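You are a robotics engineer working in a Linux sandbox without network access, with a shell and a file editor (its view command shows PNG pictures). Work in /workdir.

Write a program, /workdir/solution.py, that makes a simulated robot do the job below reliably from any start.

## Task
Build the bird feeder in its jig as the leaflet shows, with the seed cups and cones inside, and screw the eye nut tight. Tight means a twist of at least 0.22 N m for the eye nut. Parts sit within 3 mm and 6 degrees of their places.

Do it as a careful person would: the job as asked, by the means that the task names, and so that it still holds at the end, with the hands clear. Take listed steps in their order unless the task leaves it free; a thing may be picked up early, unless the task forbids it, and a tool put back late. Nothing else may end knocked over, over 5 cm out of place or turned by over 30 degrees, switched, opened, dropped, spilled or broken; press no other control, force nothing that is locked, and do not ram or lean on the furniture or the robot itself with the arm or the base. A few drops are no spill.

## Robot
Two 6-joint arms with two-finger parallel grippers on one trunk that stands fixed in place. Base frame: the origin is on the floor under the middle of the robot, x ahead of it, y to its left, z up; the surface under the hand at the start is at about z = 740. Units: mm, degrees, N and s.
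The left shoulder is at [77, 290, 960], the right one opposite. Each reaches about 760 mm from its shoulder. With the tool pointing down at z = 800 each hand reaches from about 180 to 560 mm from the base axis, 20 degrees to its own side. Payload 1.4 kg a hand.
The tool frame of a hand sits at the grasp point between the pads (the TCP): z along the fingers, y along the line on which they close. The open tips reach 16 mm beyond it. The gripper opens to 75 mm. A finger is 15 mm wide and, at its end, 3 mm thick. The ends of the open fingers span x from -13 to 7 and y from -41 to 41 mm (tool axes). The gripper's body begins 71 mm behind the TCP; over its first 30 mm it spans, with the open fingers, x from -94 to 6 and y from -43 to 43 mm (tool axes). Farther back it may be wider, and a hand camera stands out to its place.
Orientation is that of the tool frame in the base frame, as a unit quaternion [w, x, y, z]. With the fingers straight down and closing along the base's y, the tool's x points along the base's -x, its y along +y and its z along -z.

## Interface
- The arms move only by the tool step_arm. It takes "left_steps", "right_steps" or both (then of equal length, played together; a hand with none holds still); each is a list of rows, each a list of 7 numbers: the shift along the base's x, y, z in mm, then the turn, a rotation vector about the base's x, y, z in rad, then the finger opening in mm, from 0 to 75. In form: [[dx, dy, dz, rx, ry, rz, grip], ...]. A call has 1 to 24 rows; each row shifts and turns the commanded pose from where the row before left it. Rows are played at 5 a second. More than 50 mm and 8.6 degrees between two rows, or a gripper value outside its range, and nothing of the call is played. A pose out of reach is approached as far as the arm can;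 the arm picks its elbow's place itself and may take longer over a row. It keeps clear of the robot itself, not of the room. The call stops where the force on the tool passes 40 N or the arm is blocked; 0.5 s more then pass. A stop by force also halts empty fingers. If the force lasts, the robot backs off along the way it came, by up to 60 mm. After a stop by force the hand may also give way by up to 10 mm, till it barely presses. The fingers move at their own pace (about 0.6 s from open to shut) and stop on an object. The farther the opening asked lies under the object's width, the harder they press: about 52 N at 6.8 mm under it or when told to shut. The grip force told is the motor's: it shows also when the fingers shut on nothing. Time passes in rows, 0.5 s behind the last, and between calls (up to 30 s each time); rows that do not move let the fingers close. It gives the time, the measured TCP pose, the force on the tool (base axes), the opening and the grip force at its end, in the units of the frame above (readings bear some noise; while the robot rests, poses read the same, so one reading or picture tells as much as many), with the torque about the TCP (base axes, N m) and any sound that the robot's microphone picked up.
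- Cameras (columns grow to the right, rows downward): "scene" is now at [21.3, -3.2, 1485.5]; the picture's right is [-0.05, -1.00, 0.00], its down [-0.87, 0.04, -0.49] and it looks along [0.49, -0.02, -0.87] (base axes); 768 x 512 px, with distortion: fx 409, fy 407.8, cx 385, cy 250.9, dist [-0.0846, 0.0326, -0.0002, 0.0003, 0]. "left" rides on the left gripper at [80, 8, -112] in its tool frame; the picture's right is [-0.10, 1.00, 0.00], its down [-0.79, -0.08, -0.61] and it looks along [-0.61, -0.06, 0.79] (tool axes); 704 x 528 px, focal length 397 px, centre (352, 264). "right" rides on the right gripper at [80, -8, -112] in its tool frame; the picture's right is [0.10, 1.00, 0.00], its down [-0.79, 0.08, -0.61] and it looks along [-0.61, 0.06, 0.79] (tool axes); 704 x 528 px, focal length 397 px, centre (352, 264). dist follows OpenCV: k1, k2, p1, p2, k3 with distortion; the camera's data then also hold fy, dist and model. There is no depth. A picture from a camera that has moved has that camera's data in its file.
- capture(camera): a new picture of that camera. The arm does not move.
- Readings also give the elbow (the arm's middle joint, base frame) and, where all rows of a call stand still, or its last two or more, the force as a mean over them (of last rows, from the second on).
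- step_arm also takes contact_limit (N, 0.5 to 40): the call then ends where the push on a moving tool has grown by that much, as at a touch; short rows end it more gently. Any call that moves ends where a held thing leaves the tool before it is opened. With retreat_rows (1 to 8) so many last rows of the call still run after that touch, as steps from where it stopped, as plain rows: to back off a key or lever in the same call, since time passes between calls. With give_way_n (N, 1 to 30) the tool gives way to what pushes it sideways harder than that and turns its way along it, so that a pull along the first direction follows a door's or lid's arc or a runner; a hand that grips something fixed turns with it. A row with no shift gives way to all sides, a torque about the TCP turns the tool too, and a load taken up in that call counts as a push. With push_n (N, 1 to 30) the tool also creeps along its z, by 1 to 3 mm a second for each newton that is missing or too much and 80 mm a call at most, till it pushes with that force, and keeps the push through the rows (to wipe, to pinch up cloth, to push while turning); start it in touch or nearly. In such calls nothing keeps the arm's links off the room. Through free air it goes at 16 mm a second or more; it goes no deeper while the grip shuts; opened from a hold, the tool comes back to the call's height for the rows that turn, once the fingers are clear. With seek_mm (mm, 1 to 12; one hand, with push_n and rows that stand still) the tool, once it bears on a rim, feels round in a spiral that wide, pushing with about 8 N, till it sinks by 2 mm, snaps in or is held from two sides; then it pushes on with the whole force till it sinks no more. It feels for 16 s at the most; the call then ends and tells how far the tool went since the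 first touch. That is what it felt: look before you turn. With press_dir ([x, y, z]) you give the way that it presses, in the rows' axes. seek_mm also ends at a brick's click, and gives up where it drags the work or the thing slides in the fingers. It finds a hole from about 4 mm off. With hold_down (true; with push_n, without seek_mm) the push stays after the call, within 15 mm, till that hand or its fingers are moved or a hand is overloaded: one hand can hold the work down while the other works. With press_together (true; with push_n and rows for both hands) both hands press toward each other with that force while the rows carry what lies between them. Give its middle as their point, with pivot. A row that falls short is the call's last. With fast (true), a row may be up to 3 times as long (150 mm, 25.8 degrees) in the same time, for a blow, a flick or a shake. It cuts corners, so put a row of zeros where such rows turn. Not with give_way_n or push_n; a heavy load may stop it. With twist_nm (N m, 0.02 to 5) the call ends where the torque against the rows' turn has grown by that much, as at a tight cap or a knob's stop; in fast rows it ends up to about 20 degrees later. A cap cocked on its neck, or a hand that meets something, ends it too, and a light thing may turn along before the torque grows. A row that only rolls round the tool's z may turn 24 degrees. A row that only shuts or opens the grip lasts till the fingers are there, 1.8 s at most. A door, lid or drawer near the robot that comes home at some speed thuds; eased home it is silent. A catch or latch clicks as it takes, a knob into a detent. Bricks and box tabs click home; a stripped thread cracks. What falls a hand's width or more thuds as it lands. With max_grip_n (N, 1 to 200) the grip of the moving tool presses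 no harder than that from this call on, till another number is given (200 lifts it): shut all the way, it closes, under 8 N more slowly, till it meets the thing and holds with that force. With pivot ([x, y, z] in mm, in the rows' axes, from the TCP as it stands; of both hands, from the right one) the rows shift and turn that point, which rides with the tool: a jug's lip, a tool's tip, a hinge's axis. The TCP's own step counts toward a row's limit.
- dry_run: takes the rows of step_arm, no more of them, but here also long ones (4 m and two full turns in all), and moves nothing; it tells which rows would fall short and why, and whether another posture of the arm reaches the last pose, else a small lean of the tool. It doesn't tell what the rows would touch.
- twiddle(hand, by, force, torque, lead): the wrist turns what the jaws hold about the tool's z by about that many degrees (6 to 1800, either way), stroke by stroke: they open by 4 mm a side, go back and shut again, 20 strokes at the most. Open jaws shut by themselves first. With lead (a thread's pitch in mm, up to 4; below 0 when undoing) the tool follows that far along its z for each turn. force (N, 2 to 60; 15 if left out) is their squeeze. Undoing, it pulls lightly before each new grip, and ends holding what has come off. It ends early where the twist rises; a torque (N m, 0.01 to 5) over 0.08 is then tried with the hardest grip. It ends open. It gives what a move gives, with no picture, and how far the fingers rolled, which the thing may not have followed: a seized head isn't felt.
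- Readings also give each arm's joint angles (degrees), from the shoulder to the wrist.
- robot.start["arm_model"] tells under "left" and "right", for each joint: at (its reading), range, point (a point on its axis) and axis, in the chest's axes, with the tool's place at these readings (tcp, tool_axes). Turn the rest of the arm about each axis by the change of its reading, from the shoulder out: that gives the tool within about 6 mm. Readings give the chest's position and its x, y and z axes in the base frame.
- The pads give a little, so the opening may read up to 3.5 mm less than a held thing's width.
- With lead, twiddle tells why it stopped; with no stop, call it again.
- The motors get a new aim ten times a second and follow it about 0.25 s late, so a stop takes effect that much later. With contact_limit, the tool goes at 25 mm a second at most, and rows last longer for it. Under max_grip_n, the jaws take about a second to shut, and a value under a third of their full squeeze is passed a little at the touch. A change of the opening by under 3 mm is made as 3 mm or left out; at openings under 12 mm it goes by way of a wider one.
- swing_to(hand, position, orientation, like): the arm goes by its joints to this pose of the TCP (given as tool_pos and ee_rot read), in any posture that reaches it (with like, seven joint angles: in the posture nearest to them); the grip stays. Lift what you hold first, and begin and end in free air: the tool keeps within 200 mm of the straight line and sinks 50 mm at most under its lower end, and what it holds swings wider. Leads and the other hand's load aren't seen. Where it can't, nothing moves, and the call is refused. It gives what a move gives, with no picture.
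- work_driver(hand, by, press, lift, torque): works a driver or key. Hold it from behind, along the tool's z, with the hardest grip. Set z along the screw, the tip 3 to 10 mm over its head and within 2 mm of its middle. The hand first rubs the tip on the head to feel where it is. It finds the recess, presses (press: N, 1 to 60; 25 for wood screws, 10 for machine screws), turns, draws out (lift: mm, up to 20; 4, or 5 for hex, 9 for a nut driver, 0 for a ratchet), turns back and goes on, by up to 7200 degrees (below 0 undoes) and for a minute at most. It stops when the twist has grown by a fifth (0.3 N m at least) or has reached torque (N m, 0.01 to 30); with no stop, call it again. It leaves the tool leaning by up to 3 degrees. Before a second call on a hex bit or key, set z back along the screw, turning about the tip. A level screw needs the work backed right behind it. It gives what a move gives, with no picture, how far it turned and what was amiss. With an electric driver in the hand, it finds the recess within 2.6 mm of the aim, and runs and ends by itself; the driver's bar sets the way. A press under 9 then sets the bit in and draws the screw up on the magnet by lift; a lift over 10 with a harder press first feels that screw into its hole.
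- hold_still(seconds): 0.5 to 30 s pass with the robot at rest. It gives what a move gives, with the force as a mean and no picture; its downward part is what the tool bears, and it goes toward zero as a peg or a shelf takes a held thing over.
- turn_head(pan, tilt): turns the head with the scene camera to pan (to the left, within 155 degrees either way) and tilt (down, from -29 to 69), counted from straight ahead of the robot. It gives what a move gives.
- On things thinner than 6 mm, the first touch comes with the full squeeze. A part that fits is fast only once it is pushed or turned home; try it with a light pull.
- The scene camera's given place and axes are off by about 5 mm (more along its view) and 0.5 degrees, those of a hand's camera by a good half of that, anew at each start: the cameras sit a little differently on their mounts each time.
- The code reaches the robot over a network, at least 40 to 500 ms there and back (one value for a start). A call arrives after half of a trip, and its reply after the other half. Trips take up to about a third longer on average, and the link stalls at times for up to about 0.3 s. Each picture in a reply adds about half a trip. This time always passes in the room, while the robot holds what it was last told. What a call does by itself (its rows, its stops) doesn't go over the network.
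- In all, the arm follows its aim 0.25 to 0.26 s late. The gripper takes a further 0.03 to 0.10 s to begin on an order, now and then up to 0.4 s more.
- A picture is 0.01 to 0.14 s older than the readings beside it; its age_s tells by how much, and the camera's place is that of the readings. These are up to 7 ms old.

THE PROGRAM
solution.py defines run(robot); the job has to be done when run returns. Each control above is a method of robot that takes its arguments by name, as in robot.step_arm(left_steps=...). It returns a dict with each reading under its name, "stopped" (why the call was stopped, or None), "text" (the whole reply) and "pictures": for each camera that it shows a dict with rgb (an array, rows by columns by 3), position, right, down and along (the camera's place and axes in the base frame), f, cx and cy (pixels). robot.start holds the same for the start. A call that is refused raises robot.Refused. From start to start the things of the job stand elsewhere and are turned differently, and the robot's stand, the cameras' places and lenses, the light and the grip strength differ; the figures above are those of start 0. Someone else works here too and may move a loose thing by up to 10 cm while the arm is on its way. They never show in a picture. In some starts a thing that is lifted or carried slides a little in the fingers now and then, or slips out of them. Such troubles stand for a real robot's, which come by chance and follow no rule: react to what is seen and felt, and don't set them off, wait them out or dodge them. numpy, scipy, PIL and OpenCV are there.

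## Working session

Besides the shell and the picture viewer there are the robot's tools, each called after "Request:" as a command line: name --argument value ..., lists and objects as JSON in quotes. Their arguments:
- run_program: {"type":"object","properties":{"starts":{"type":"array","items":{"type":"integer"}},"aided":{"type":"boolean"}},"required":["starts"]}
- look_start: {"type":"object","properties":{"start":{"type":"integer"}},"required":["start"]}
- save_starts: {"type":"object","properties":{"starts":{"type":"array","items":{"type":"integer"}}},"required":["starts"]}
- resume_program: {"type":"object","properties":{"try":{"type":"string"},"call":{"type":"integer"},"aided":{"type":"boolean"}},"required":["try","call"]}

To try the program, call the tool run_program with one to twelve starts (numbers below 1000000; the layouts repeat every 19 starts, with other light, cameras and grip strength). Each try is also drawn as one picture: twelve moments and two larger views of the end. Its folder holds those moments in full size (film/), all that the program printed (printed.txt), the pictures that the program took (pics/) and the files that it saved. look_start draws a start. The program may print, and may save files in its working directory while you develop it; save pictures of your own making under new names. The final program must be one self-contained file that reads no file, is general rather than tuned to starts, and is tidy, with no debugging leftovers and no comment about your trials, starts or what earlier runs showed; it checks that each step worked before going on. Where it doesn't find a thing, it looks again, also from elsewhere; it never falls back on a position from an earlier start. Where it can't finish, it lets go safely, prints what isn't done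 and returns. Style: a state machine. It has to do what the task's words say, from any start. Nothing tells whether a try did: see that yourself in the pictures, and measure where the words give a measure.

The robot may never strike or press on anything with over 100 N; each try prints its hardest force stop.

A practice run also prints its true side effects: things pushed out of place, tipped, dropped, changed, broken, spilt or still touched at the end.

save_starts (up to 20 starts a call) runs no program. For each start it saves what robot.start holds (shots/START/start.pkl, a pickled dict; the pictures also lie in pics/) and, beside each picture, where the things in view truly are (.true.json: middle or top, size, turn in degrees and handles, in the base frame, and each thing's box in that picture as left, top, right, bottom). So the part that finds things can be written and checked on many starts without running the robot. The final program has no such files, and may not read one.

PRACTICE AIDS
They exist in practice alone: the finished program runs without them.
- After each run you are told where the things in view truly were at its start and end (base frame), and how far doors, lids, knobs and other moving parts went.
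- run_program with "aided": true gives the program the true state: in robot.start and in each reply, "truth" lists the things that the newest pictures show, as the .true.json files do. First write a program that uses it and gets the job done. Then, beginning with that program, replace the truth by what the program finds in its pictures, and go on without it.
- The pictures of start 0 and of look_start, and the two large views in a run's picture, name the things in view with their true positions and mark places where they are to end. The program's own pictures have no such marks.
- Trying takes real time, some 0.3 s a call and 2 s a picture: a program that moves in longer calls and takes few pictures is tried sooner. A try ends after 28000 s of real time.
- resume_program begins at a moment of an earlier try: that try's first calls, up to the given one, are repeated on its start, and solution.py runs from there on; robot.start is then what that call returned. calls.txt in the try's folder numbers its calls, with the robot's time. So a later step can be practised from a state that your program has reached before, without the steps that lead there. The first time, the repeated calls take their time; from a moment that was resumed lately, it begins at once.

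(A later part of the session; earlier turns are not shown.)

```bash
cd /workdir && cat src/e_drive.py src/f_vision.py
```

```text
# ---------------------------------------------------------------- driving the arms

DEAD_BAND = np.array([0.14, 0.27, 0.32, 0.58, 0.52, 0.52])
STIFFNESS = np.array([6, 7.5, 7, 0.25, 0.2, 0.17])
QUIVER = DEAD_BAND * np.array([[1, 1, -1, 1, 1, 1], [-1, 1, -1, 1, -1, -1], [-1, -1, 1, -1, -1, -1], [1, -1, 1, -1, 1, 1]])


class Trouble(Exception):
    """A move could not be made, or did not end as it should."""


def nominal_mount(hand):
    """The hand's camera in the tool frame."""
    place = np.array([80.0, -8.0 * SIDE[hand], -112.0])
    along = unit(np.array([0, 0, -9.0]) - place)
    right = unit(np.cross(along, Z))
    return frame(place, np.array([right, np.cross(along, right), along]).T)


class Arm:
    """One arm: its readings, and a Kalman filter for how far it truly stands from them.

    The filter holds the joints' offsets, their drift with posture, a shift of the arm's base and a twist of the tool.
    """

    DRIFT = np.array([0.12, 0.15, 0.2, 0.3, 0.3, 0.25])

    def __init__(self, hand, reply):
        self.hand, self.mount = hand, nominal_mount(hand)
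        self.state = np.zeros(21)
        self.cov = np.diag(np.r_[1, 1, 1.2, 2.2, 2.5, 2.2, self.DRIFT, 8, 8, 1, 1, 1, 1, np.radians([0.3] * 3)] ** 2)
        self.q = self.aim = joints_for(hand, read_pose(reply, hand))
        self.told_mount = inverse(read_pose(reply, hand)) @ picture_pose(reply["pictures"][hand])
        self.grip = 75.0
        self.read(reply)

    def read(self, reply):
        self.width = reply[self.hand + "_grip_width"]
        self.force, self.moment = np.array(reply[self.hand + "_wrist_force"]), np.array(reply[self.hand + "_moment"])
        self.stands_at(read_pose(reply, self.hand))

    def stands_at(self, reading):
        q = joints_for(self.hand, reading)
        kept = np.exp(-(abs(q - self.q).clip(0, 1) * 0.2 + np.linalg.norm(q - self.q) / 60))
        fade = np.r_[np.ones(6), kept, np.ones(9)]
        self.state *= fade
        self.cov *= np.outer(fade, fade)
        self.cov[6:12, 6:12] += np.diag((1 - kept ** 2) * self.DRIFT ** 2)
        self.q = q

    @property
    def offsets(self):
        return self.state[:6] + self.state[6:12]

    def pose_at(self, q):
        return moved(tool_pose(self.hand, q + self.offsets), self.state[12:15]) @ nudged(np.eye(4), self.state[15:])

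    @property
    def pose(self):
        return self.pose_at(self.q)

    def joints(self, poses):
        """The readings at which the tool truly has these poses."""
        bare = shift(*-self.state[12:15]) @ poses @ inverse(nudged(np.eye(4), self.state[15:]))
        return joints_for(self.hand, bare) - self.offsets

    def strain(self, point, force):
        """How far the joints' aims must lie beyond them for this force (N) to act at the point."""
        rows = lever(point - self.pose[:3, 3]) @ jacobian(self.hand, self.q)
        return force @ rows[:3] * 0.18 / np.pi / STIFFNESS

    def camera(self):
        """The camera's pose, its covariance, and how it depends on the filter's state."""
        tool, joints = self.pose, jacobian(self.hand, self.q + self.offsets)
        camera = tool @ self.mount
        rows = lever(camera[:3, 3] - tool[:3, 3]) @ np.hstack([joints, joints, np.eye(6, 3), np.kron(np.eye(2), tool[:3, :3])])
        return camera, rows @ self.cov @ rows.T + spread(0.12, 0.03), rows

    def learn(self, pose, cov):
        """Takes in where a picture has shown the camera to be."""
        camera, before, rows = self.camera()
        gain = self.cov @ rows.T @ np.linalg.inv(before)
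        self.state += gain @ twist_between(camera, pose)
        self.cov -= gain @ (before - cov) @ gain.T


class Drive:
    """Sends the arms along paths of joint angles, and makes up for what the joints' friction holds back."""

    def __init__(self, robot):
        self.robot = robot
        self.arms = [Arm(hand, robot.start) for hand in HANDS]

    def other(self, arm):
        return self.arms[1 - self.arms.index(arm)]

    def step(self, arm, twists, **options):
        rows = [[*map(float, twist), float(arm.grip)] for twist in twists]
        reply = self.robot.step_arm(**{arm.hand + "_steps": rows}, **options)
        for each in self.arms:
            each.read(reply)
        return reply

    def play(self, arm, aims, **options):
        """Gives the joints these aims, one a row."""
        aims = np.clip(aims, LOWEST - 2.5, HIGHEST + 2.5)
        commands = [tool_pose(arm.hand, q) for q in (arm.aim, *aims)]
        twists = []
        for twist in map(twist_between, commands, commands[1:]):
            count = int(max(np.linalg.norm(twist[:3]) / 49, np.degrees(np.linalg.norm(twist[3:])) / 8.5)) + 1
            twists += [twist / count] * count
        for first in range(0, len(twists), 24):
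            reply = self.step(arm, twists[first:first + 24], **options)
            if reply["stopped"] or "out of reach" in reply["text"]:
                arm.aim = arm.q
                raise Trouble(reply["stopped"] or "a pose was out of reach")
        arm.aim = aims[-1]

    def follow(self, arm, path, **options):
        """Plays a path of postures through free air, leading each joint by its dead band."""
        postures = np.vstack([arm.q, *path, path[-1]])
        leads = [arm.aim - arm.q]
        for change in np.diff(postures, axis=0):
            leads.append(np.where(abs(change) > 0.02, np.sign(change) * DEAD_BAND, leads[-1].clip(-DEAD_BAND, DEAD_BAND)))
        self.play(arm, (postures + leads)[1:], **options)
        arm.aim = arm.q + (arm.aim - arm.q).clip(-1.2 * DEAD_BAND, 1.2 * DEAD_BAND)

    def sweep(self, arm, postures, pace=38.0):
        """Goes through the postures, on straight lines of the joints, with a gentle start and end."""
        corners = np.vstack([arm.q, *postures])
        fine = np.vstack([np.linspace(a, b, 40)[1:] for a, b in zip(corners, corners[1:])])
        tools = [tool_pose(arm.hand, q) for q in np.vstack([arm.q, fine])]
        spent = np.cumsum([max(mm / pace, degrees / 6.5, 1e-6) for mm, degrees in map(gap, tools, tools[1:])])
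        count = int(spent[-1]) + 4
        speed = np.minimum(np.minimum(np.arange(1, count + 1), np.arange(count, 0, -1)) / 3, 1)
        times = np.cumsum(speed) / speed.sum() * spent[-1]
        self.follow(arm, np.array([np.interp(times, np.r_[0, spent], np.r_[first, column])
                                   for first, column in zip(arm.q, fine.T)]).T)

    def line(self, arm, *goals, pace=5.0, **options):
        """Moves the tool through the goals on straight lines, by at most pace mm a row."""
        poses = []
        for start, goal in zip((arm.pose, *goals), goals):
            twist, (mm, degrees) = twist_between(start, goal), gap(start, goal)
            count = int(max(mm, 2 * degrees) / pace) + 1
            poses += [nudged(start, twist * (k + 1) / count) for k in range(count)]
        self.follow(arm, arm.joints(np.array(poses)), **options)

    def glide(self, arm, goal, rows=2, strain=0.0, **options):
        """Moves the aims to the goal while they quiver less and less, so that friction holds no joint back."""
        end = arm.joints(goal) + strain
        sizes = np.r_[np.linspace(1.5, 1.2, rows + 2), 1.1, 1.0, 0.9, 0.8, 0.7, 0.5, 0, 0]
        shares = np.minimum(np.arange(1, len(sizes) + 1) / rows, 1)[:, None]
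        self.play(arm, arm.aim + shares * (end - arm.aim) + sizes[:, None] * np.resize(QUIVER, (len(sizes), 6)), **options)

    def settle(self, arm, goal, rows=2):
        """Glides to a goal in free air, after which the joints stand at their aims."""
        self.glide(arm, goal, rows)
        arm.aim = 0.65 * arm.q + 0.35 * arm.aim

    def relax(self, arm):
        self.play(arm, [arm.q] * 2)

    def set_grip(self, arm, opening, **options):
        arm.grip = float(np.clip(opening, 0, 75))
        self.step(arm, np.zeros((1, 6)), **options)

# ---------------------------------------------------------------- seeing

@dataclass(eq=False)
class Body:
    """A rigid thing: its shape, its pose, the covariance of that pose, and whether its edges are looked for."""
    shape: Shape
    pose: np.ndarray
    cov: np.ndarray = None
    traced: bool = True


class View:
    """One picture, as from a pinhole camera whose pose is x right, y down, z along."""

    BINS = 8

    def __init__(self, picture):
        self.focal = np.array([picture["f"], picture.get("fy", picture["f"])], float)
        self.middle = np.array([picture["cx"], picture["cy"]], float)
        image = np.ascontiguousarray(picture["rgb"]).astype(np.float32)
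        if "dist" in picture:
            matrix = np.array([[self.focal[0], 0, self.middle[0]], [0, self.focal[1], self.middle[1]], [0, 0, 1]])
            image = cv2.undistort(image, matrix, np.array(picture["dist"], float))
        self.rgb = image
        self.size = np.array(image.shape[1::-1])
        self.pose = self.told = picture_pose(picture)
        self.cov = None
        self.channels = cv2.GaussianBlur(image @ np.float32([[0.33, 0.9, -0.45], [0.34, -0.9, -0.45], [0.33, 0, 0.9]]),
                                         (0, 0), 0.7)
        self._maps = {}

    def project(self, points):
        local = (points - self.pose[:3, 3]) @ self.pose[:3, :3]
        return local[..., :2] / np.maximum(local[..., 2:], 1e-3) * self.focal + self.middle

    def rays(self, pixels):
        flat = (np.atleast_2d(pixels) - self.middle) / self.focal
        return unit(np.c_[flat, np.ones(len(flat))] @ self.pose[:3, :3].T)

    def on_plane(self, pixels, height):
        rays = self.rays(pixels)
        return self.pose[:3, 3] + rays * ((height - self.pose[2, 3]) / rays[:, 2:])

    def inside(self, pixels, margin=4):
        return ((pixels > margin) & (pixels < self.size - margin)).all(-1)

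    def pixel_motion(self, points):
        """How the points' pixels move as the points move: n x 2 x 3."""
        local = (points - self.pose[:3, 3]) @ self.pose[:3, :3]
        axes = self.pose[:3, :3].T
        return (axes[None, :2] - (local[:, :2] / local[:, 2:])[:, :, None] * axes[2]) \
            * (self.focal[None, :, None] / local[:, 2, None, None])

    def sample(self, image, pixels):
        if not pixels.size:
            return np.zeros((*pixels.shape[:-1], image.shape[2]), np.float32)
        flat = pixels.reshape(-1, pixels.shape[-2], 2).astype(np.float32) if pixels.ndim > 2 \
            else pixels[:, None].astype(np.float32)
        return cv2.remap(image, flat, None, cv2.INTER_LINEAR, borderMode=cv2.BORDER_REPLICATE) \
            .reshape(*pixels.shape[:-1], -1)

    def edge_map(self, blur):
        """For each edge direction, how much edge lies near each pixel, less what is common there."""
        if not self._maps:
            smooth = cv2.GaussianBlur(self.channels, (0, 0), 0.7)
            gx, gy = cv2.Sobel(smooth, cv2.CV_32F, 1, 0, scale=0.125), cv2.Sobel(smooth, cv2.CV_32F, 0, 1, scale=0.125)
            ones = np.ones(3, np.float32)
            xx, yy, xy = (gx * gx) @ ones, (gy * gy) @ ones, (gx * gy) @ ones
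            contrast = np.sqrt(xx + yy) / (smooth[..., 0] + 25)
            contrast = np.maximum(contrast - 0.8 * cv2.GaussianBlur(np.minimum(contrast, 0.04), (0, 0), 3), 0)
            strength = contrast / (contrast + 0.02)
            angle = np.arctan2(2 * xy, xx - yy)
            self._maps[0] = [strength * np.maximum(np.cos(angle - 2 * np.pi * k / self.BINS), 0) ** 3
                             for k in range(self.BINS)]
        if blur not in self._maps:
            self._maps[blur] = np.array([cv2.GaussianBlur(layer, (0, 0), blur) for layer in self._maps[0]]) * np.sqrt(blur)
        return self._maps[blur]

    def edge_scores(self, points, bins, blur):
        """For each set of edge points, how much edge of their directions lies there."""
        return self.edge_at(self.project(points), bins, blur).mean(-1)

    def edge_at(self, pixels, bins, blur):
        column, row = ((pixels[..., k] + 0.5).astype(int).clip(0, self.size[k] - 1) for k in (0, 1))
        return self.edge_map(blur)[bins, row, column]


def in_sight(eye, points, bodies):
    """Which of the points none of the bodies hides from the eye."""
    depth = np.linalg.norm(points - eye, axis=1)
    rays, seen = (points - eye) / depth[:, None], np.ones(len(points), bool)
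    for body in bodies:
        near = rays_near(eye, rays, apply(body.pose, body.shape.centre), body.shape.radius)
        near = near[seen[near]]
        if len(near):
            axes = body.pose[:3, :3]
            seen[near] = body.shape.cast((eye - body.pose[:3, 3]) @ axes, rays[near] @ axes) > depth[near] - 0.2
    return seen


def shown_edges(view, bodies, traced, pitch):
    """The edge points of the traced bodies that the view should show, some pitch pixels apart: place, tangent, owner."""
    eye, columns = view.pose[:3, 3], [np.zeros((0, 10))]
    for index, body in enumerate(bodies):
        if body.traced if traced is None else body in traced:
            place, tangent, out, first, second, smooth, length, rank = body.shape.outline
            sight = place - (eye - body.pose[:3, 3]) @ body.pose[:3, :3]
            seen = length * np.linalg.norm(np.cross(tangent, sight), axis=1) * view.focal[0] / (sight ** 2).sum(1)
            keep = (rank * pitch < seen) & (~smooth | ((first * sight).sum(1) * (second * sight).sum(1) < 0))
            keep &= view.inside(view.project(apply(body.pose, place)))
            columns.append(np.c_[place[keep], tangent[keep], np.full(keep.sum(), index),
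                                 apply(body.pose, place[keep] + 0.3 * out[keep])])
    table = np.vstack(columns)
    table = table[in_sight(eye, table[:, 7:], bodies)]
    return table[:, :3], table[:, 3:6], table[:, 6].astype(int)


class Trace:
    """The model edges that a view should show, as points in their bodies' frames."""

    def __init__(self, view, bodies, traced=None, pitch=4.0, edges=None):
        self.view, self.bodies = view, bodies
        self.place, self.tangent, self.owner = edges or shown_edges(view, bodies, traced, pitch)
        self.update()

    def update(self):
        poses = np.array([body.pose for body in self.bodies])[self.owner]
        self.points = np.einsum("nij,nj->ni", poses[:, :3, :3], self.place) + poses[:, :3, 3]
        self.pixels = self.view.project(self.points)
        self.motion = self.view.pixel_motion(self.points)
        self.along = unit(np.einsum("nij,njk,nk->ni", self.motion, poses[:, :3, :3], self.tangent))
        self.across = self.along[:, ::-1] * (-1, 1)

    def of(self, bodies):
        return np.isin(self.owner, [i for i, body in enumerate(self.bodies) if body in bodies])

    def bins(self):
        return (np.arctan2(self.across[:, 1], self.across[:, 0]) / np.pi * View.BINS).round().astype(int) % View.BINS

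    def jacobian(self, origin):
        """Pixel motion for a twist of the points about the origin: n x 2 x 6."""
        return np.concatenate([self.motion, np.cross((self.points - origin)[:, None], self.motion)], axis=2)

    def measure(self, reach):
        """Finds the picture's edges across each model edge: their offsets and how clear they are."""
        steps = np.arange(-reach - 2, reach + 3)
        grid = self.pixels[:, None] + steps[:, None] * self.across[:, None]
        profile = sum(self.view.sample(self.view.channels, grid + k * self.along[:, None]) for k in (-1.5, 0, 1.5)) / 3
        slope = np.linalg.norm(profile[:, 2:] - profile[:, :-2], axis=2) / 2
        before, here, after = slope[:, :-2], slope[:, 1:-1], slope[:, 2:]
        contrast = np.maximum(here - 0.6, 0) / (profile[:, 2:-2, 0] + 25)
        self.clarity = np.where((here >= before) & (here > after), contrast ** 2 / (contrast ** 2 + 0.018 ** 2), 0)
        self.offsets = steps[2:-2] + 0.5 * (after - before) / np.maximum(2 * here - before - after, 1e-6)
        self.anchor, self.normal = self.pixels.copy(), self.across.copy()
        return self

    def match(self, width):
        """For each point, the offset to the likeliest edge and the weight that it deserves."""
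        offsets = self.offsets - ((self.pixels - self.anchor) * self.normal).sum(1)[:, None]
        likely = self.clarity * np.exp(-0.5 * (offsets / width) ** 2)
        rows, best = np.arange(len(offsets)), likely.argmax(1)
        return offsets[rows, best], likely[rows, best] ** 2 / (likely.sum(1) + 0.05)

    def support(self, bodies=None):
        """How well the picture's edges bear the model out (0 to 1), and over how many points."""
        chosen = np.ones(len(self.owner), bool) if bodies is None else self.of(bodies)
        if not chosen.any():
            return 0.0, 0
        return self.match(1.0)[1][chosen].mean(), int(chosen.sum())


def search(traces, movers, origin, cov, count=1500):
    """The twist about the origin, drawn from cov, that lays the movers' edges best on those of the pictures."""
    root = np.linalg.cholesky(cov + 1e-12 * np.eye(6))
    sets = []
    for trace in traces:
        chosen = np.flatnonzero(trace.of(movers))
        if len(chosen) > 5:
            chosen = chosen[np.linspace(0, len(chosen) - 1, min(len(chosen), 260)).astype(int)]
            sets.append((trace.view, trace.pixels[chosen].astype(np.float32),
                         (trace.jacobian(origin)[chosen] @ root).reshape(-1, 6).astype(np.float32), trace.bins()[chosen]))
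    if not sets:
        return np.zeros(6)
    stacked = np.vstack([motion for _, _, motion, _ in sets])
    values, vectors = np.linalg.eigh(2 * stacked.T @ stacked / len(stacked))
    draws = np.vstack([np.zeros(6), 1.2 * RNG.standard_normal((count, 6))])
    widest = np.sqrt(values[-1])
    for blur in [b for b in (8, 4) if widest > 1.5 * b] + [2, 2, 1, 1]:
        score = -0.002 * (draws ** 2).sum(1)
        for view, pixels, motion, bins in sets:
            tried = pixels + (draws.astype(np.float32) @ motion.T).reshape(len(draws), -1, 2)
            score += view.edge_at(tried, bins, blur).sum(1) * 2 / len(stacked)
        best = draws[np.argsort(-score)[:count // 40]]
        step = 1 / np.sqrt(values / (0.5 * blur) ** 2 + 4)
        draws = np.vstack([best, np.repeat(best, 20, 0) + (RNG.standard_normal((20 * len(best), 6)) * step) @ vectors.T])
    return root @ best[0]


def adjust(traces, free, widths=(3, 2, 1.4, 1, 0.8, 0.8), ties=(), priors=None):
    """Moves the free views and bodies till the edges agree; returns the covariance of each.

    A tie (a, b, pose of b in a, covariance) holds two of them together.
    """
    slots = {item: slice(6 * k, 6 * k + 6) for k, item in enumerate(free)}
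    priors = priors or {item: item.pose for item in free}
    for trace in traces:
        trace.update()
    traces = [trace for trace in traces if len(trace.owner)]
    for trace in traces:
        trace.measure(int(2.5 * widths[0]) + 1)
    for width in widths:
        information, pull = 1e-9 * np.eye(6 * len(free)), np.zeros(6 * len(free))
        for item, slot in slots.items():
            if item.cov is not None:
                weight = np.linalg.inv(item.cov)
                information[slot, slot] += weight
                pull[slot] += weight @ twist_between(item.pose, priors[item])
        for a, b, relative, cov in ties:
            rows = np.zeros((6, len(pull)))
            rows[:, slots[b]] = np.eye(6)
            if a in slots:
                rows[:, slots[a]] = -lever(b.pose[:3, 3] - a.pose[:3, 3])
            weighted = rows.T @ np.linalg.inv(cov)
            information += weighted @ rows
            pull += weighted @ twist_between(b.pose, a.pose @ relative)
        for trace in traces:
            offset, weight = trace.match(width)
            rows, across = np.zeros((len(offset), len(pull))), np.einsum("ni,nij->nj", trace.normal, trace.motion)
            for item, slot in slots.items():
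                chosen, sign = (slice(None), -1) if item is trace.view else (trace.of([item]), 1)
                rows[chosen, slot] = sign * np.c_[across[chosen], np.cross(trace.points[chosen] - item.pose[:3, 3], across[chosen])]
            weighted = rows.T * (weight / width ** 2)
            information += weighted @ rows
            pull += weighted @ offset
        cov = np.linalg.inv(information)
        step = cov @ pull
        for item, slot in slots.items():
            item.pose = nudged(item.pose, step[slot])
        for trace in traces:
            trace.update()
    return {item: cov[slot, slot] for item, slot in slots.items()}
```

```bash
cd /workdir && cat src/g_find.py src/g_world.py
```

```text
# ---------------------------------------------------------------- finding loose parts

@dataclass(eq=False)
class Part(Body):
    """A part of the kit, with how deep it sits in its rack, its seat once it is in, and the arm that holds it."""
    kind: Kind = None
    travel: float = 0.0
    seat: Seat = None
    holder: Arm = None
    in_hand: np.ndarray = None
    play: np.ndarray = None
    width: float = 0.0


def likeness(features, tones):
    return np.max([np.exp(-0.5 * (((features - np.float32(mean)) / np.float32(size)) ** 2).sum(-1)) for mean, size in tones], axis=0)


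def tone_features(view):
    logs = np.log(cv2.GaussianBlur(view.rgb, (0, 0), 0.8) + 8)
    light = logs.mean(2)
    busy = cv2.GaussianBlur(abs(light - cv2.GaussianBlur(light, (0, 0), 2)), (0, 0), 2)
    return np.dstack([logs[..., 0] - logs[..., 1], logs[..., 1] - logs[..., 2], busy])


class Scan:
    """What a located picture shows besides the bodies that are known."""

    def __init__(self, view, tint):
        self.view, self.bodies, self.maps = view, [], {}
        self.features = tone_features(view) - tint
        self.plain = likeness(self.features, BACKGROUND)
        layers = view.edge_map(0.5)
        angles = 2 * np.pi * np.arange(View.BINS) / View.BINS
        self.lines = np.einsum("khw,kc->hwc", layers, np.float32([np.cos(angles), np.sin(angles)]).T)
        self.depth = np.full(view.size[::-1], np.inf, np.float32)
        self.free = np.ones(view.size[::-1], np.float32)

    def copy(self, parts):
        """The same scan with these parts known too."""
        twin = copy.copy(self)
        twin.lines, twin.free = self.lines.copy(), self.free.copy()
        twin.explain([Body(part.shape, part.pose) for part in parts])
        return twin

    def explain(self, bodies):
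        """Takes these bodies' edges and colours out of what is to be searched."""
        view, eye = self.view, self.view.pose[:3, 3]
        self.bodies, self.maps = self.bodies + bodies, {}
        columns, rows = np.meshgrid(*[np.arange(1.5, size, 4) for size in view.size])
        rays, depth = view.rays(np.c_[columns.ravel(), rows.ravel()]), np.full(columns.size, np.inf, np.float32)
        for body in bodies:
            if body.shape is not MAT:
                near, axes = rays_near(eye, rays, apply(body.pose, body.shape.centre), body.shape.radius), body.pose[:3, :3]
                depth[near] = np.minimum(depth[near], body.shape.cast((eye - body.pose[:3, 3]) @ axes, rays[near] @ axes))
        depth = cv2.resize(depth.reshape(columns.shape), view.size, interpolation=cv2.INTER_NEAREST)
        self.depth = np.minimum(self.depth, depth)
        self.free[cv2.dilate(np.isfinite(depth).astype(np.uint8), np.ones((5, 5))) > 0] = 0
        known = np.zeros(view.size[::-1], np.uint8)
        column, row = Trace(view, self.bodies, [body for body in bodies if body.traced], 1).pixels.round().astype(int).T
        known[row, column] = 1
        self.lines[cv2.dilate(known, np.ones((5, 5))) > 0] = 0

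    def layers(self, kind, blur):
        """For each pixel: the edge direction (doubled), how well the colour suits the kind, and the free depth."""
        if (kind, blur) not in self.maps:
            colour = np.log((likeness(self.features, kind.tones) + 0.1) / (0.7 * self.plain + 0.16)) / 2
            colour = np.minimum(colour, self.free)
            self.maps[kind, blur] = cv2.copyMakeBorder(
                np.dstack([cv2.GaussianBlur(self.lines, (0, 0), blur) * blur ** 0.7, cv2.GaussianBlur(colour, (0, 0), blur),
                           self.depth])[2:-2, 2:-2], 2, 2, 2, 2, cv2.BORDER_CONSTANT, value=0).astype(np.float32)
        return self.maps[kind, blur]

    def read(self, layers, points):
        """The layers' values at these points (n x 3 x m, in the camera's frame), and whether the points can be seen."""
        view = self.view
        flat = points[:, :2] / np.maximum(points[:, 2:], 1)
        column, row = ((flat[:, k] * float(view.focal[k]) + float(view.middle[k]) + 0.5).clip(0, view.size[k] - 1).astype(np.int32)
                       for k in (0, 1))
        values = layers.reshape(-1, 4)[row * int(view.size[0]) + column]
        return values, (points ** 2).sum(1) < (values[..., 3] + 4) ** 2, flat

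    def score(self, kind, poses, blur):
        """How strongly the picture speaks for a part of this kind at each of the poses; blur is in mm."""
        place, direction, first, second, smooth, inner = kind.template
        local = (inverse(self.view.pose) @ poses).astype(np.float32)
        axes, origin = local[:, :3, :3], local[:, :3, 3:]
        scale = self.view.focal[0] / max(self.view.pose[2, 3] - TABLE_HEIGHT, 150) / 1.15
        layers = self.layers(kind, max(round(blur * scale), 1))
        values, seen, _ = self.read(layers, axes @ inner.T.astype(np.float32) + origin)
        scores = (values[..., 2] * seen).mean(1)
        rows = np.flatnonzero(seen.any(1))
        axes, origin = axes[rows], origin[rows]
        eye = -(origin.transpose(0, 2, 1) @ axes)[:, 0]
        facing = [(eye @ normal.T - (place * normal).sum(1)) / np.linalg.norm(eye, axis=1, keepdims=True) for normal in (first, second)]
        shown = np.where(smooth, abs(facing[0] + facing[1]) < 0.55, np.where(facing[0] * facing[1] < 0, 1, 0.4 * (facing[0] > 0)))
        values, seen, flat = self.read(layers, axes @ place.T + origin)
        heading = axes @ direction.T
        dx, dy = (heading[:, k] - flat[:, k] * heading[:, 2] for k in (0, 1))
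        length = np.sqrt(dx * dx + dy * dy) + 1e-6
        agreement = (values[..., 0] * (dx * dx - dy * dy) + values[..., 1] * 2 * dx * dy) / length * np.where(smooth, 1, -1)
        scores[rows] += 1.5 * (shown * seen * (agreement - 0.12 * length)).sum(1) / (shown * length).sum(1)
        return scores * min(scale, 1.0) ** 0.5


class Floor:
    """The heights of the table and of what is known to lie on it."""

    def __init__(self, kit, bodies):
        self.corner = kit[:2, 3] - (320, 800)
        cells = self.corner + 4 * np.stack(np.meshgrid(range(200), range(400), indexing="ij"), -1)
        on_mat = MAT.distance(apply(inverse(kit), np.c_[cells.reshape(-1, 2), np.full(80000, kit[2, 3] + MAT_TOP - 1)])) < 0
        self.heights = np.where(on_mat, MAT_TOP, TABLE_TOP).reshape(200, 400) + kit[2, 3]
        for body in bodies:
            points = apply(body.pose, body.shape.skin)
            np.maximum.at(self.heights, self.cells(points), points[:, 2])

    def cells(self, points):
        return tuple(((points[..., k] - self.corner[k]) / 4).round().astype(int).clip(0, size - 1) for k, size in enumerate((200, 400)))

    def settle(self, kind, rest, places, headings):
        """The poses in which a part comes to rest on what lies under it."""
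        poses = np.tile(np.eye(4), (len(places), 1, 1))
        poses[:, :3, :3] = Rotation.from_rotvec(np.outer(headings, Z)).as_matrix()
        poses[:, :2, 3] = places[:, :2]
        lying = rest @ shift(*-kind.shape.centre)
        skin = apply(lying, kind.shape.skin)
        under = skin[skin[:, 2] < skin[:, 2].min() + 3]
        under = under[np.linspace(0, len(under) - 1, 40).astype(int)]
        heights = self.heights[self.cells(under @ poses[:, :3, :3].transpose(0, 2, 1) + poses[:, None, :3, 3])] - under[:, 2]
        slopes = np.linspace(-0.2, 0.2, 17) if kind.long else np.zeros(1)
        lifts = (heights[:, None] - slopes[:, None] * under[:, 0]).max(2) + 4 * abs(slopes)
        poses[:, 2, 3] = lifts.min(1) - 4 * abs(slopes[lifts.argmin(1)])
        poses[:, :3, :3] = poses[:, :3, :3] @ Rotation.from_rotvec(np.outer(-slopes[lifts.argmin(1)], Y)).as_matrix()
        return poses @ lying


def resting_doubt(kind, pose):
    """The covariance of a part's pose when it was found lying there."""
    long = kind.long
    axis = np.outer(pose[:3, 0], pose[:3, 0]) * long
    cov = np.diag(np.r_[3, 3, 1.5 + 2 * long, np.radians([2, 2, 10 - 7 * long])] ** 2)
    cov[3:, 3:] += axis * np.radians(9) ** 2
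    return cov


def guesses(scans, floor, kind, rest, places):
    """The likeliest poses for a part that lies in this way with its middle near one of the places, each with its score."""
    middles = np.c_[places[:, :2], floor.heights[floor.cells(places)] + np.ptp(apply(rest, kind.shape.skin)[:, 2]) / 2]
    appeal = np.zeros(len(places))
    for scan in scans:
        values, seen, _ = scan.read(scan.layers(kind, 3), apply(inverse(scan.view.pose), middles).T[None])
        appeal += (seen * values[..., 2])[0]
    spots = middles[np.argsort(-appeal - 0.25 * RNG.gumbel(size=len(appeal)))[:500]]
    spots = np.repeat(spots, 8 if kind.long else 4, 0)
    headings = RNG.uniform(0, 2 * np.pi, len(spots))
    for blur in (5, 4, 3, 2, 1.5, 1.5):
        poses = floor.settle(kind, rest, spots, headings)
        scores = sum(scan.score(kind, poses, blur) for scan in scans)
        order, best = np.argsort(-scores), []
        while len(order) and len(best) < 20:
            near = np.linalg.norm(spots[order, :2] - spots[order[0], :2], axis=1) < 0.6 * kind.shape.radius + 8
            best += list(np.resize(order[near][:4], 4))
            order = order[~near]
        draws = RNG.standard_normal((25 * len(best), 4)) * (np.arange(25 * len(best))[:, None] % 25 > 0)
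        spots, headings = np.repeat(spots[best], 25, 0), np.repeat(headings[best], 25)
        spots[:, :2] += blur * (0.7 * draws[:, :2] + 0.03 * kind.shape.radius * draws[:, 3:] * np.c_[np.cos(headings), np.sin(headings)])
        headings += draws[:, 2] * blur / kind.shape.radius * RNG.choice((1, 1, 5), len(spots))
    return [(scores[k], poses[k]) for k in best[::4]]


def fitted(scans, kind, pose):
    """A guess brought onto the pictures' edges: how strongly they speak for it, and the part."""
    part = Part(kind.shape, pose, resting_doubt(kind, pose), False, kind)
    for widths in ((2.5, 1.8, 1.3), (1.3, 1, 1)):
        traces = [Trace(scan.view, [*scan.bodies, part], [part], 2) for scan in scans]
        cov = adjust(traces, [part], widths, priors={part: pose})[part]
    part.cov = cov + spread(1, 1.5)
    shares, counts = np.array([trace.support() for trace in traces]).T
    scores = [scan.score(kind, part.pose[None], 1.2)[0] for scan in scans]
    return sum(scores) + 2 * (shares - 0.35) @ counts / max(counts.max(), 1), part


def seeds_on_top(scans, pose):
    """Whether the top of a cup at this pose looks more like seeds than its bottom does."""
    disc, evidence = SPHERE * (10, 10, 0), 0
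    for scan, (height, sign) in itertools.product(scans, ((37, 1), (0, -1))):
        points, eye = apply(pose @ shift(z=height), disc), scan.view.pose[:3, 3]
        pixels, sight = scan.view.project(points), eye - points[0]
        yellow = scan.view.sample(scan.features, pixels)[:, 1] - np.mean([mean[1] for mean, _ in PAPER])
        seen = in_sight(eye, points, scan.bodies) & scan.view.inside(pixels)
        evidence += sign * max(sign * sight @ pose[:3, 2], 0) / (sight @ sight) * (seen * yellow.clip(-0.1, 0.1)).mean()
    return evidence >= 0


def edge_fits(scans, floor, kind, centre, rest, headings):
    """The poses near this centre in which a part's exact edges fit best, the best first."""
    options = []
    for heading in headings:
        pose = floor.settle(kind, rest, centre[None], np.array([heading]))[0]
        body, middle = Body(kind.shape, pose, resting_doubt(kind, pose)), apply(pose, kind.shape.centre)
        traces = [Trace(scan.view, [*scan.bodies, body], [body], 2) for scan in scans]
        twist = search(traces, [body], middle, lever(middle - pose[:3, 3]) @ body.cov @ lever(middle - pose[:3, 3]).T + spread((4, 4, 1), 0), 400)
        body.pose = nudged(pose, lever(pose[:3, 3] - middle) @ twist)
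        adjust(traces, [body], (2, 1.4, 1, 1))
        shares, counts = np.array([trace.support() for trace in traces]).T
        options.append((shares @ counts / max(counts.sum(), 1), body.pose))
    return [pose for _, pose in sorted(options, key=lambda option: -option[0])]


def best_guess(scans, floor, kind, places):
    """The score and the part of this kind that the pictures show best near the places."""
    found = sorted((guess for rest in kind.rests for guess in guesses(scans, floor, kind, rest, places)), key=lambda guess: -guess[0])
    fits = sorted((fitted(scans, kind, pose) for _, pose in found[:16 if kind is NUT else 6]), key=lambda fit: -fit[0])
    centres = np.array([apply(part.pose, kind.shape.centre) for _, part in fits])
    if kind is NUT:
        apart = [centre for k, centre in enumerate(centres) if (np.linalg.norm(centres[:k] - centre, axis=1) > 12).all()]
        fits += [fitted(scans, kind, pose) for centre in apart[:4] for rest in kind.rests
                 for pose in edge_fits(scans, floor, kind, centre, rest, np.radians(range(0, 360, 24)))[:3]]
    elif kind.long:
        heading = np.arctan2(*fits[0][1].pose[1::-1, 0])
        fits += [fitted(scans, kind, pose) for rest in kind.rests for pose in edge_fits(scans, floor, kind, centres[0], rest, [heading] * 3)]
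    score, part = max(fits, key=lambda fit: fit[0] * (1 - 0.15 * (kind.long and fit[1].pose[2, 2] < -0.7)))
    if kind is CUP and part.pose[2, 2] < 0.7 and not seeds_on_top(scans, part.pose):
        part.pose = part.pose @ shift(z=36) @ turn(X, 180)
    return score, part


# ---------------------------------------------------------------- what is known of the table

def turned_cov(pose, cov):
    axes = np.kron(np.eye(2), pose[:3, :3])
    return axes @ cov @ axes.T


class World:
    """The jig, the parts and the robot's surroundings, kept up to date by looking."""

    def __init__(self, robot, drive):
        self.robot, self.drive = robot, drive
        self.stand = Body(ROBOT_STAND, np.eye(4), traced=False)
        self.kit, self.fixtures, self.solids, self.parts = None, [], [self.stand], []
        self.missing, self.tints, self.views = list(LOOSE), {}, {}

    def set_kit(self, kit):
        self.kit = kit
        self.fixtures = [Body(BASE, kit), Body(JIG_AND_RACKS, kit)]
        self.solids = [Body(MAT, kit), self.stand, Body(TABLE, kit, traced=False), Body(LEAFLET, kit, traced=False)]
        self.parts = [Part(kind.shape, kit @ pose, spread(0.5, 0.3), kind=kind, travel=travel) for kind, pose, travel in RACKED]

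    def capture(self, camera):
        return View(self.robot.capture(camera=camera)["pictures"][camera])

    def refresh(self):
        """Brings up to date what goes with the arms."""
        self.stand.pose = shift(*np.mean([arm.state[12:15] for arm in self.drive.arms], axis=0))
        for part in self.parts:
            if part.holder:
                part.pose = part.holder.pose @ part.in_hand

    def bodies(self):
        """All that shows in a picture or hides something in it."""
        self.refresh()
        grippers = [Body(gripper(round(arm.width), False), arm.pose, traced=False) for arm in self.drive.arms]
        return self.fixtures + self.solids[:2] + self.parts + grippers

    def room(self, arm=None, without=(), coming=()):
        """What the arm must keep clear of; with no arm named, all but the arms."""
        self.refresh()
        bodies = self.fixtures + [part for part in self.parts if part not in without and part.holder in (None, arm and self.drive.other(arm))]
        solids = [Body(ROUND_STAND, solid.pose) if solid is self.stand else solid for solid in self.solids]
        if arm is None:
            return Room(bodies, solids)
        other = self.drive.other(arm)
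        return Room(bodies, solids, [points for pose in (other.pose, *coming) for points in arm_skin(other, pose, other.width)])

    def find_kit(self, view):
        """Finds the jig and its racks in the scene camera's picture; returns whether it did."""
        height = TABLE_HEIGHT - TABLE_TOP
        self.set_kit(shift(450, 0, height))
        trace = Trace(view, self.fixtures + self.solids[:1] + self.parts, pitch=8)
        points = apply(inverse(self.kit), trace.points[::len(trace.points) // 300 + 1])
        bins = trace.bins()[::len(trace.points) // 300 + 1]
        places = np.array(list(itertools.product(range(280, 640, 7), range(-260, 260, 7), [height])), np.float32)
        guesses = []
        for yaw in range(-15, 16, 3):
            scores = view.edge_scores(places[:, None] + apply(turn(Z, yaw), points).astype(np.float32), bins, 2)
            guesses.append((scores.max(), shift(*places[scores.argmax()]) @ turn(Z, yaw)))
        self.set_kit(max(guesses, key=lambda guess: guess[0])[1])
        view.cov = spread(8, 1.5)
        bodies = self.fixtures + self.solids[:1] + self.parts
        support, _ = self.locate(view, bodies).support()
        kit = view.told @ inverse(view.pose) @ self.kit
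        sight = kit[:3, 3] - view.told[:3, 3]
        kit = shift(*view.told[:3, 3] + sight * (height - view.told[2, 3]) / sight[2]) @ turn(Z, np.degrees(np.arctan2(kit[1, 0], kit[0, 0])))
        view.pose = kit @ inverse(self.kit) @ view.pose
        self.set_kit(kit)
        return support > 0.2

    @staticmethod
    def locate(view, bodies, traced=None):
        """Moves the view till the picture fits the bodies."""
        priors, trace = {view: view.pose}, Trace(view, bodies, traced)
        view.pose = nudged(view.pose, -search([trace], bodies, view.pose[:3, 3], view.cov))
        adjust([Trace(view, bodies, traced)], [view], priors=priors)
        trace = Trace(view, bodies, traced)
        adjust([trace], [view], (1.4, 1, 0.8), priors=priors)
        return trace

    def scan(self, view, camera):
        """Makes a located picture ready to be searched; the mat tells the camera's colour cast."""
        bodies = self.bodies()
        points = apply(self.kit, np.array(list(itertools.product(range(-180, 140, 20), range(-400, 400, 20), [MAT_TOP + 0.5]))))
        points = points[in_sight(view.pose[:3, 3], points, bodies) & view.inside(view.project(points))]
        if len(points) > 40 or camera not in self.tints:
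            self.tints[camera] = np.median(view.sample(tone_features(view), view.project(points)), 0) * np.float32((1, 1, 0))
        scan = Scan(view, self.tints[camera])
        scan.explain([Body(body.shape, body.pose, traced=body.traced) for body in bodies + self.solids[3:] if body not in self.loose()])
        return scan

    def loose(self):
        return [part for part in self.parts if not part.seat and not part.holder]

    def lose(self, part):
        self.parts.remove(part)
        self.missing.append(part.kind)

    def take_stock(self, scans, places, enough):
        """Drops the parts that the scans don't show where they were, and looks for the missing ones near the places."""
        for part in self.loose():
            views = [Trace(scan.view, scan.bodies + self.loose(), [part], 2).measure(3).support() for scan in scans]
            if max([share for share, count in views if count > 25], default=1) < 0.45:
                self.lose(part)
        scans = [scan.copy(self.loose()) for scan in scans]
        found = {}
        while self.missing:
            floor = Floor(self.kit, self.fixtures + [part for part in self.parts if not part.holder])
            found = {kind: found.get(kind) or best_guess(scans, floor, kind, places) for kind in self.missing}
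            score, part = found.pop(max(found, key=lambda kind: found[kind][0]))
            if score < enough:
                break
            part.score = score
            self.missing.remove(part.kind)
            self.parts.append(part)
            for scan in scans:
                scan.explain([Body(part.shape, part.pose)])
            found = {kind: (score, other) for kind, (score, other) in found.items()
                     if part.shape.distance(apply(inverse(part.pose) @ other.pose, other.shape.skin)).min() > 5}

    def calibrate_mount(self, arm):
        """Finds how the hand's camera sits, from its view of the fingers at several openings."""
        views = []
        for opening in (75, 40, AJAR):
            self.drive.set_grip(arm, opening)
            views.append((self.capture(arm.hand), arm.width))
        arm.mount = fit_mount(views, nominal_mount(arm.hand))

    def look(self, arms, part=None):
        """Takes a picture with each of these hands' cameras, and corrects from them the arms and the part.

        Returns how well the pictures bear the part out.
        """
        views = {arm: self.capture(arm.hand) for arm in arms}
        for arm, view in views.items():
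            arm.stands_at(view.told @ inverse(arm.told_mount))
        bodies, priors, ties, adrift = self.bodies(), {}, [], []
        landmarks = [body for body in bodies if body.traced and body is not part]
        for arm, view in views.items():
            view.pose, view.cov, _ = arm.camera()
            priors[view] = view.pose
            trace = Trace(view, bodies, landmarks)
            if len(trace.owner) > 60:
                view.pose = nudged(view.pose, -search([trace], landmarks, view.pose[:3, 3], 1.5 * view.cov, 600))
                adjust([Trace(view, bodies, landmarks)], [view], (2, 1.4, 1), priors=priors)
            else:
                adrift.append(view)
        focus = [part] if part else []
        if part:
            main = views[part.holder or arms[0]]
            if part.holder:
                part.pose = main.pose @ inverse(part.holder.mount) @ part.in_hand
                part.cov = turned_cov(part.holder.pose, part.play)
            elif main in adrift:
                carry = lever(part.pose[:3, 3] - main.pose[:3, 3])
                part.cov = part.cov + carry @ main.cov @ carry.T
            priors[part] = self.match(part, [view for view in views.values() if view is main or view not in adrift], bodies)
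            if part.holder:
                ties.append((main, part, inverse(main.pose) @ priors[part], part.cov))
                part.cov = None
            for view in set(adrift) - {main}:
                view.pose = nudged(view.pose, -search([Trace(view, bodies, focus, 2)], focus, view.pose[:3, 3], 3 * view.cov))
        for widths in ((2, 1.4, 1), (1.2, 1, 0.8, 0.8)):
            traces = [Trace(view, bodies, traced, pitch) for view in views.values() for traced, pitch in ((landmarks, 4), (focus, 2))]
            covs = adjust(traces, [*views.values(), *focus], widths, ties, priors)
        for arm, view in views.items():
            arm.learn(view.pose, covs[view])
        self.views = views
        if part:
            part.cov = covs[part] + spread(0.5, 0.5)
            if part.holder:
                part.in_hand = part.holder.mount @ inverse(main.pose) @ part.pose
            return borne_out(traces, part)
        return None

    @staticmethod
    def match(part, views, bodies):
        """Brings the part onto its edges, searching more widely if they are not where it should be.

        Returns the pose from which it is then expected not to stray.
        """
        expected, doubt, fits = part.pose, part.cov, []
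        for widening in (1, 3, 6):
            part.pose, part.cov = expected, doubt * widening ** 2
            part.pose = nudged(expected, search([Trace(view, bodies, [part], 2) for view in views], [part], expected[:3, 3], part.cov))
            traces = [Trace(view, bodies, [part], 2) for view in views]
            adjust(traces, [part], (2, 1.4, 1, 1), priors={part: expected})
            fits.append((borne_out(traces, part) - 0.02 * widening, part.pose, expected if widening == 1 else part.pose))
            if fits[-1][0] > 0.62:
                break
        _, part.pose, expected = max(fits, key=lambda fit: fit[0])
        part.cov = doubt
        return expected


def borne_out(traces, part):
    shares, counts = np.array([trace.support([part]) for trace in traces]).T
    return shares @ counts / max(counts.sum(), 20)


def finger_edges(opening):
    """Points on those edges of the fingers that the hand's own camera sees."""
    z, back, front, inner, outer = np.array(FINGER).T
    lines = [(a, b, int(1.2 * (a[2] - b[2])) + 1) for x, y in ((front, outer), (back, inner))
             for a, b in itertools.pairwise(np.c_[x, y + opening / 2, z])]
    lines.append((*[np.array([front[0], opening / 2 + y, z[0]]) for y in (0.7, 2.0)], 9))
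    place = np.vstack([np.linspace(a, b, count, endpoint=False) for a, b, count in lines])
    tangent = np.vstack([np.tile(unit(b - a), (count, 1)) for a, b, count in lines])
    return *[np.vstack([points, points * (1, -1, 1)]) for points in (place, tangent)], np.zeros(2 * len(place), int)


def fit_mount(views, mount):
    """The camera's pose in the tool frame that fits these pairs of view and opening."""
    tool, traces, fits = Body(None, np.eye(4), spread(2.8, 0.07)), [], []
    for view, opening in views:
        view.pose = mount
        traces.append(Trace(view, [tool], edges=finger_edges(opening)))
    for start in [search(traces, [tool], np.zeros(3), 1.5 * tool.cov) for _ in range(4)]:
        tool.pose = nudged(np.eye(4), start)
        for widths in ((3, 2, 1.4, 1), (1.4, 1, 1, 0.8, 0.8)):
            adjust(traces, [tool], widths, priors={tool: np.eye(4)})
        fits.append((sum(trace.support()[0] for trace in traces), tool.pose))
    return inverse(max(fits, key=lambda fit: fit[0])[1]) @ mount
```

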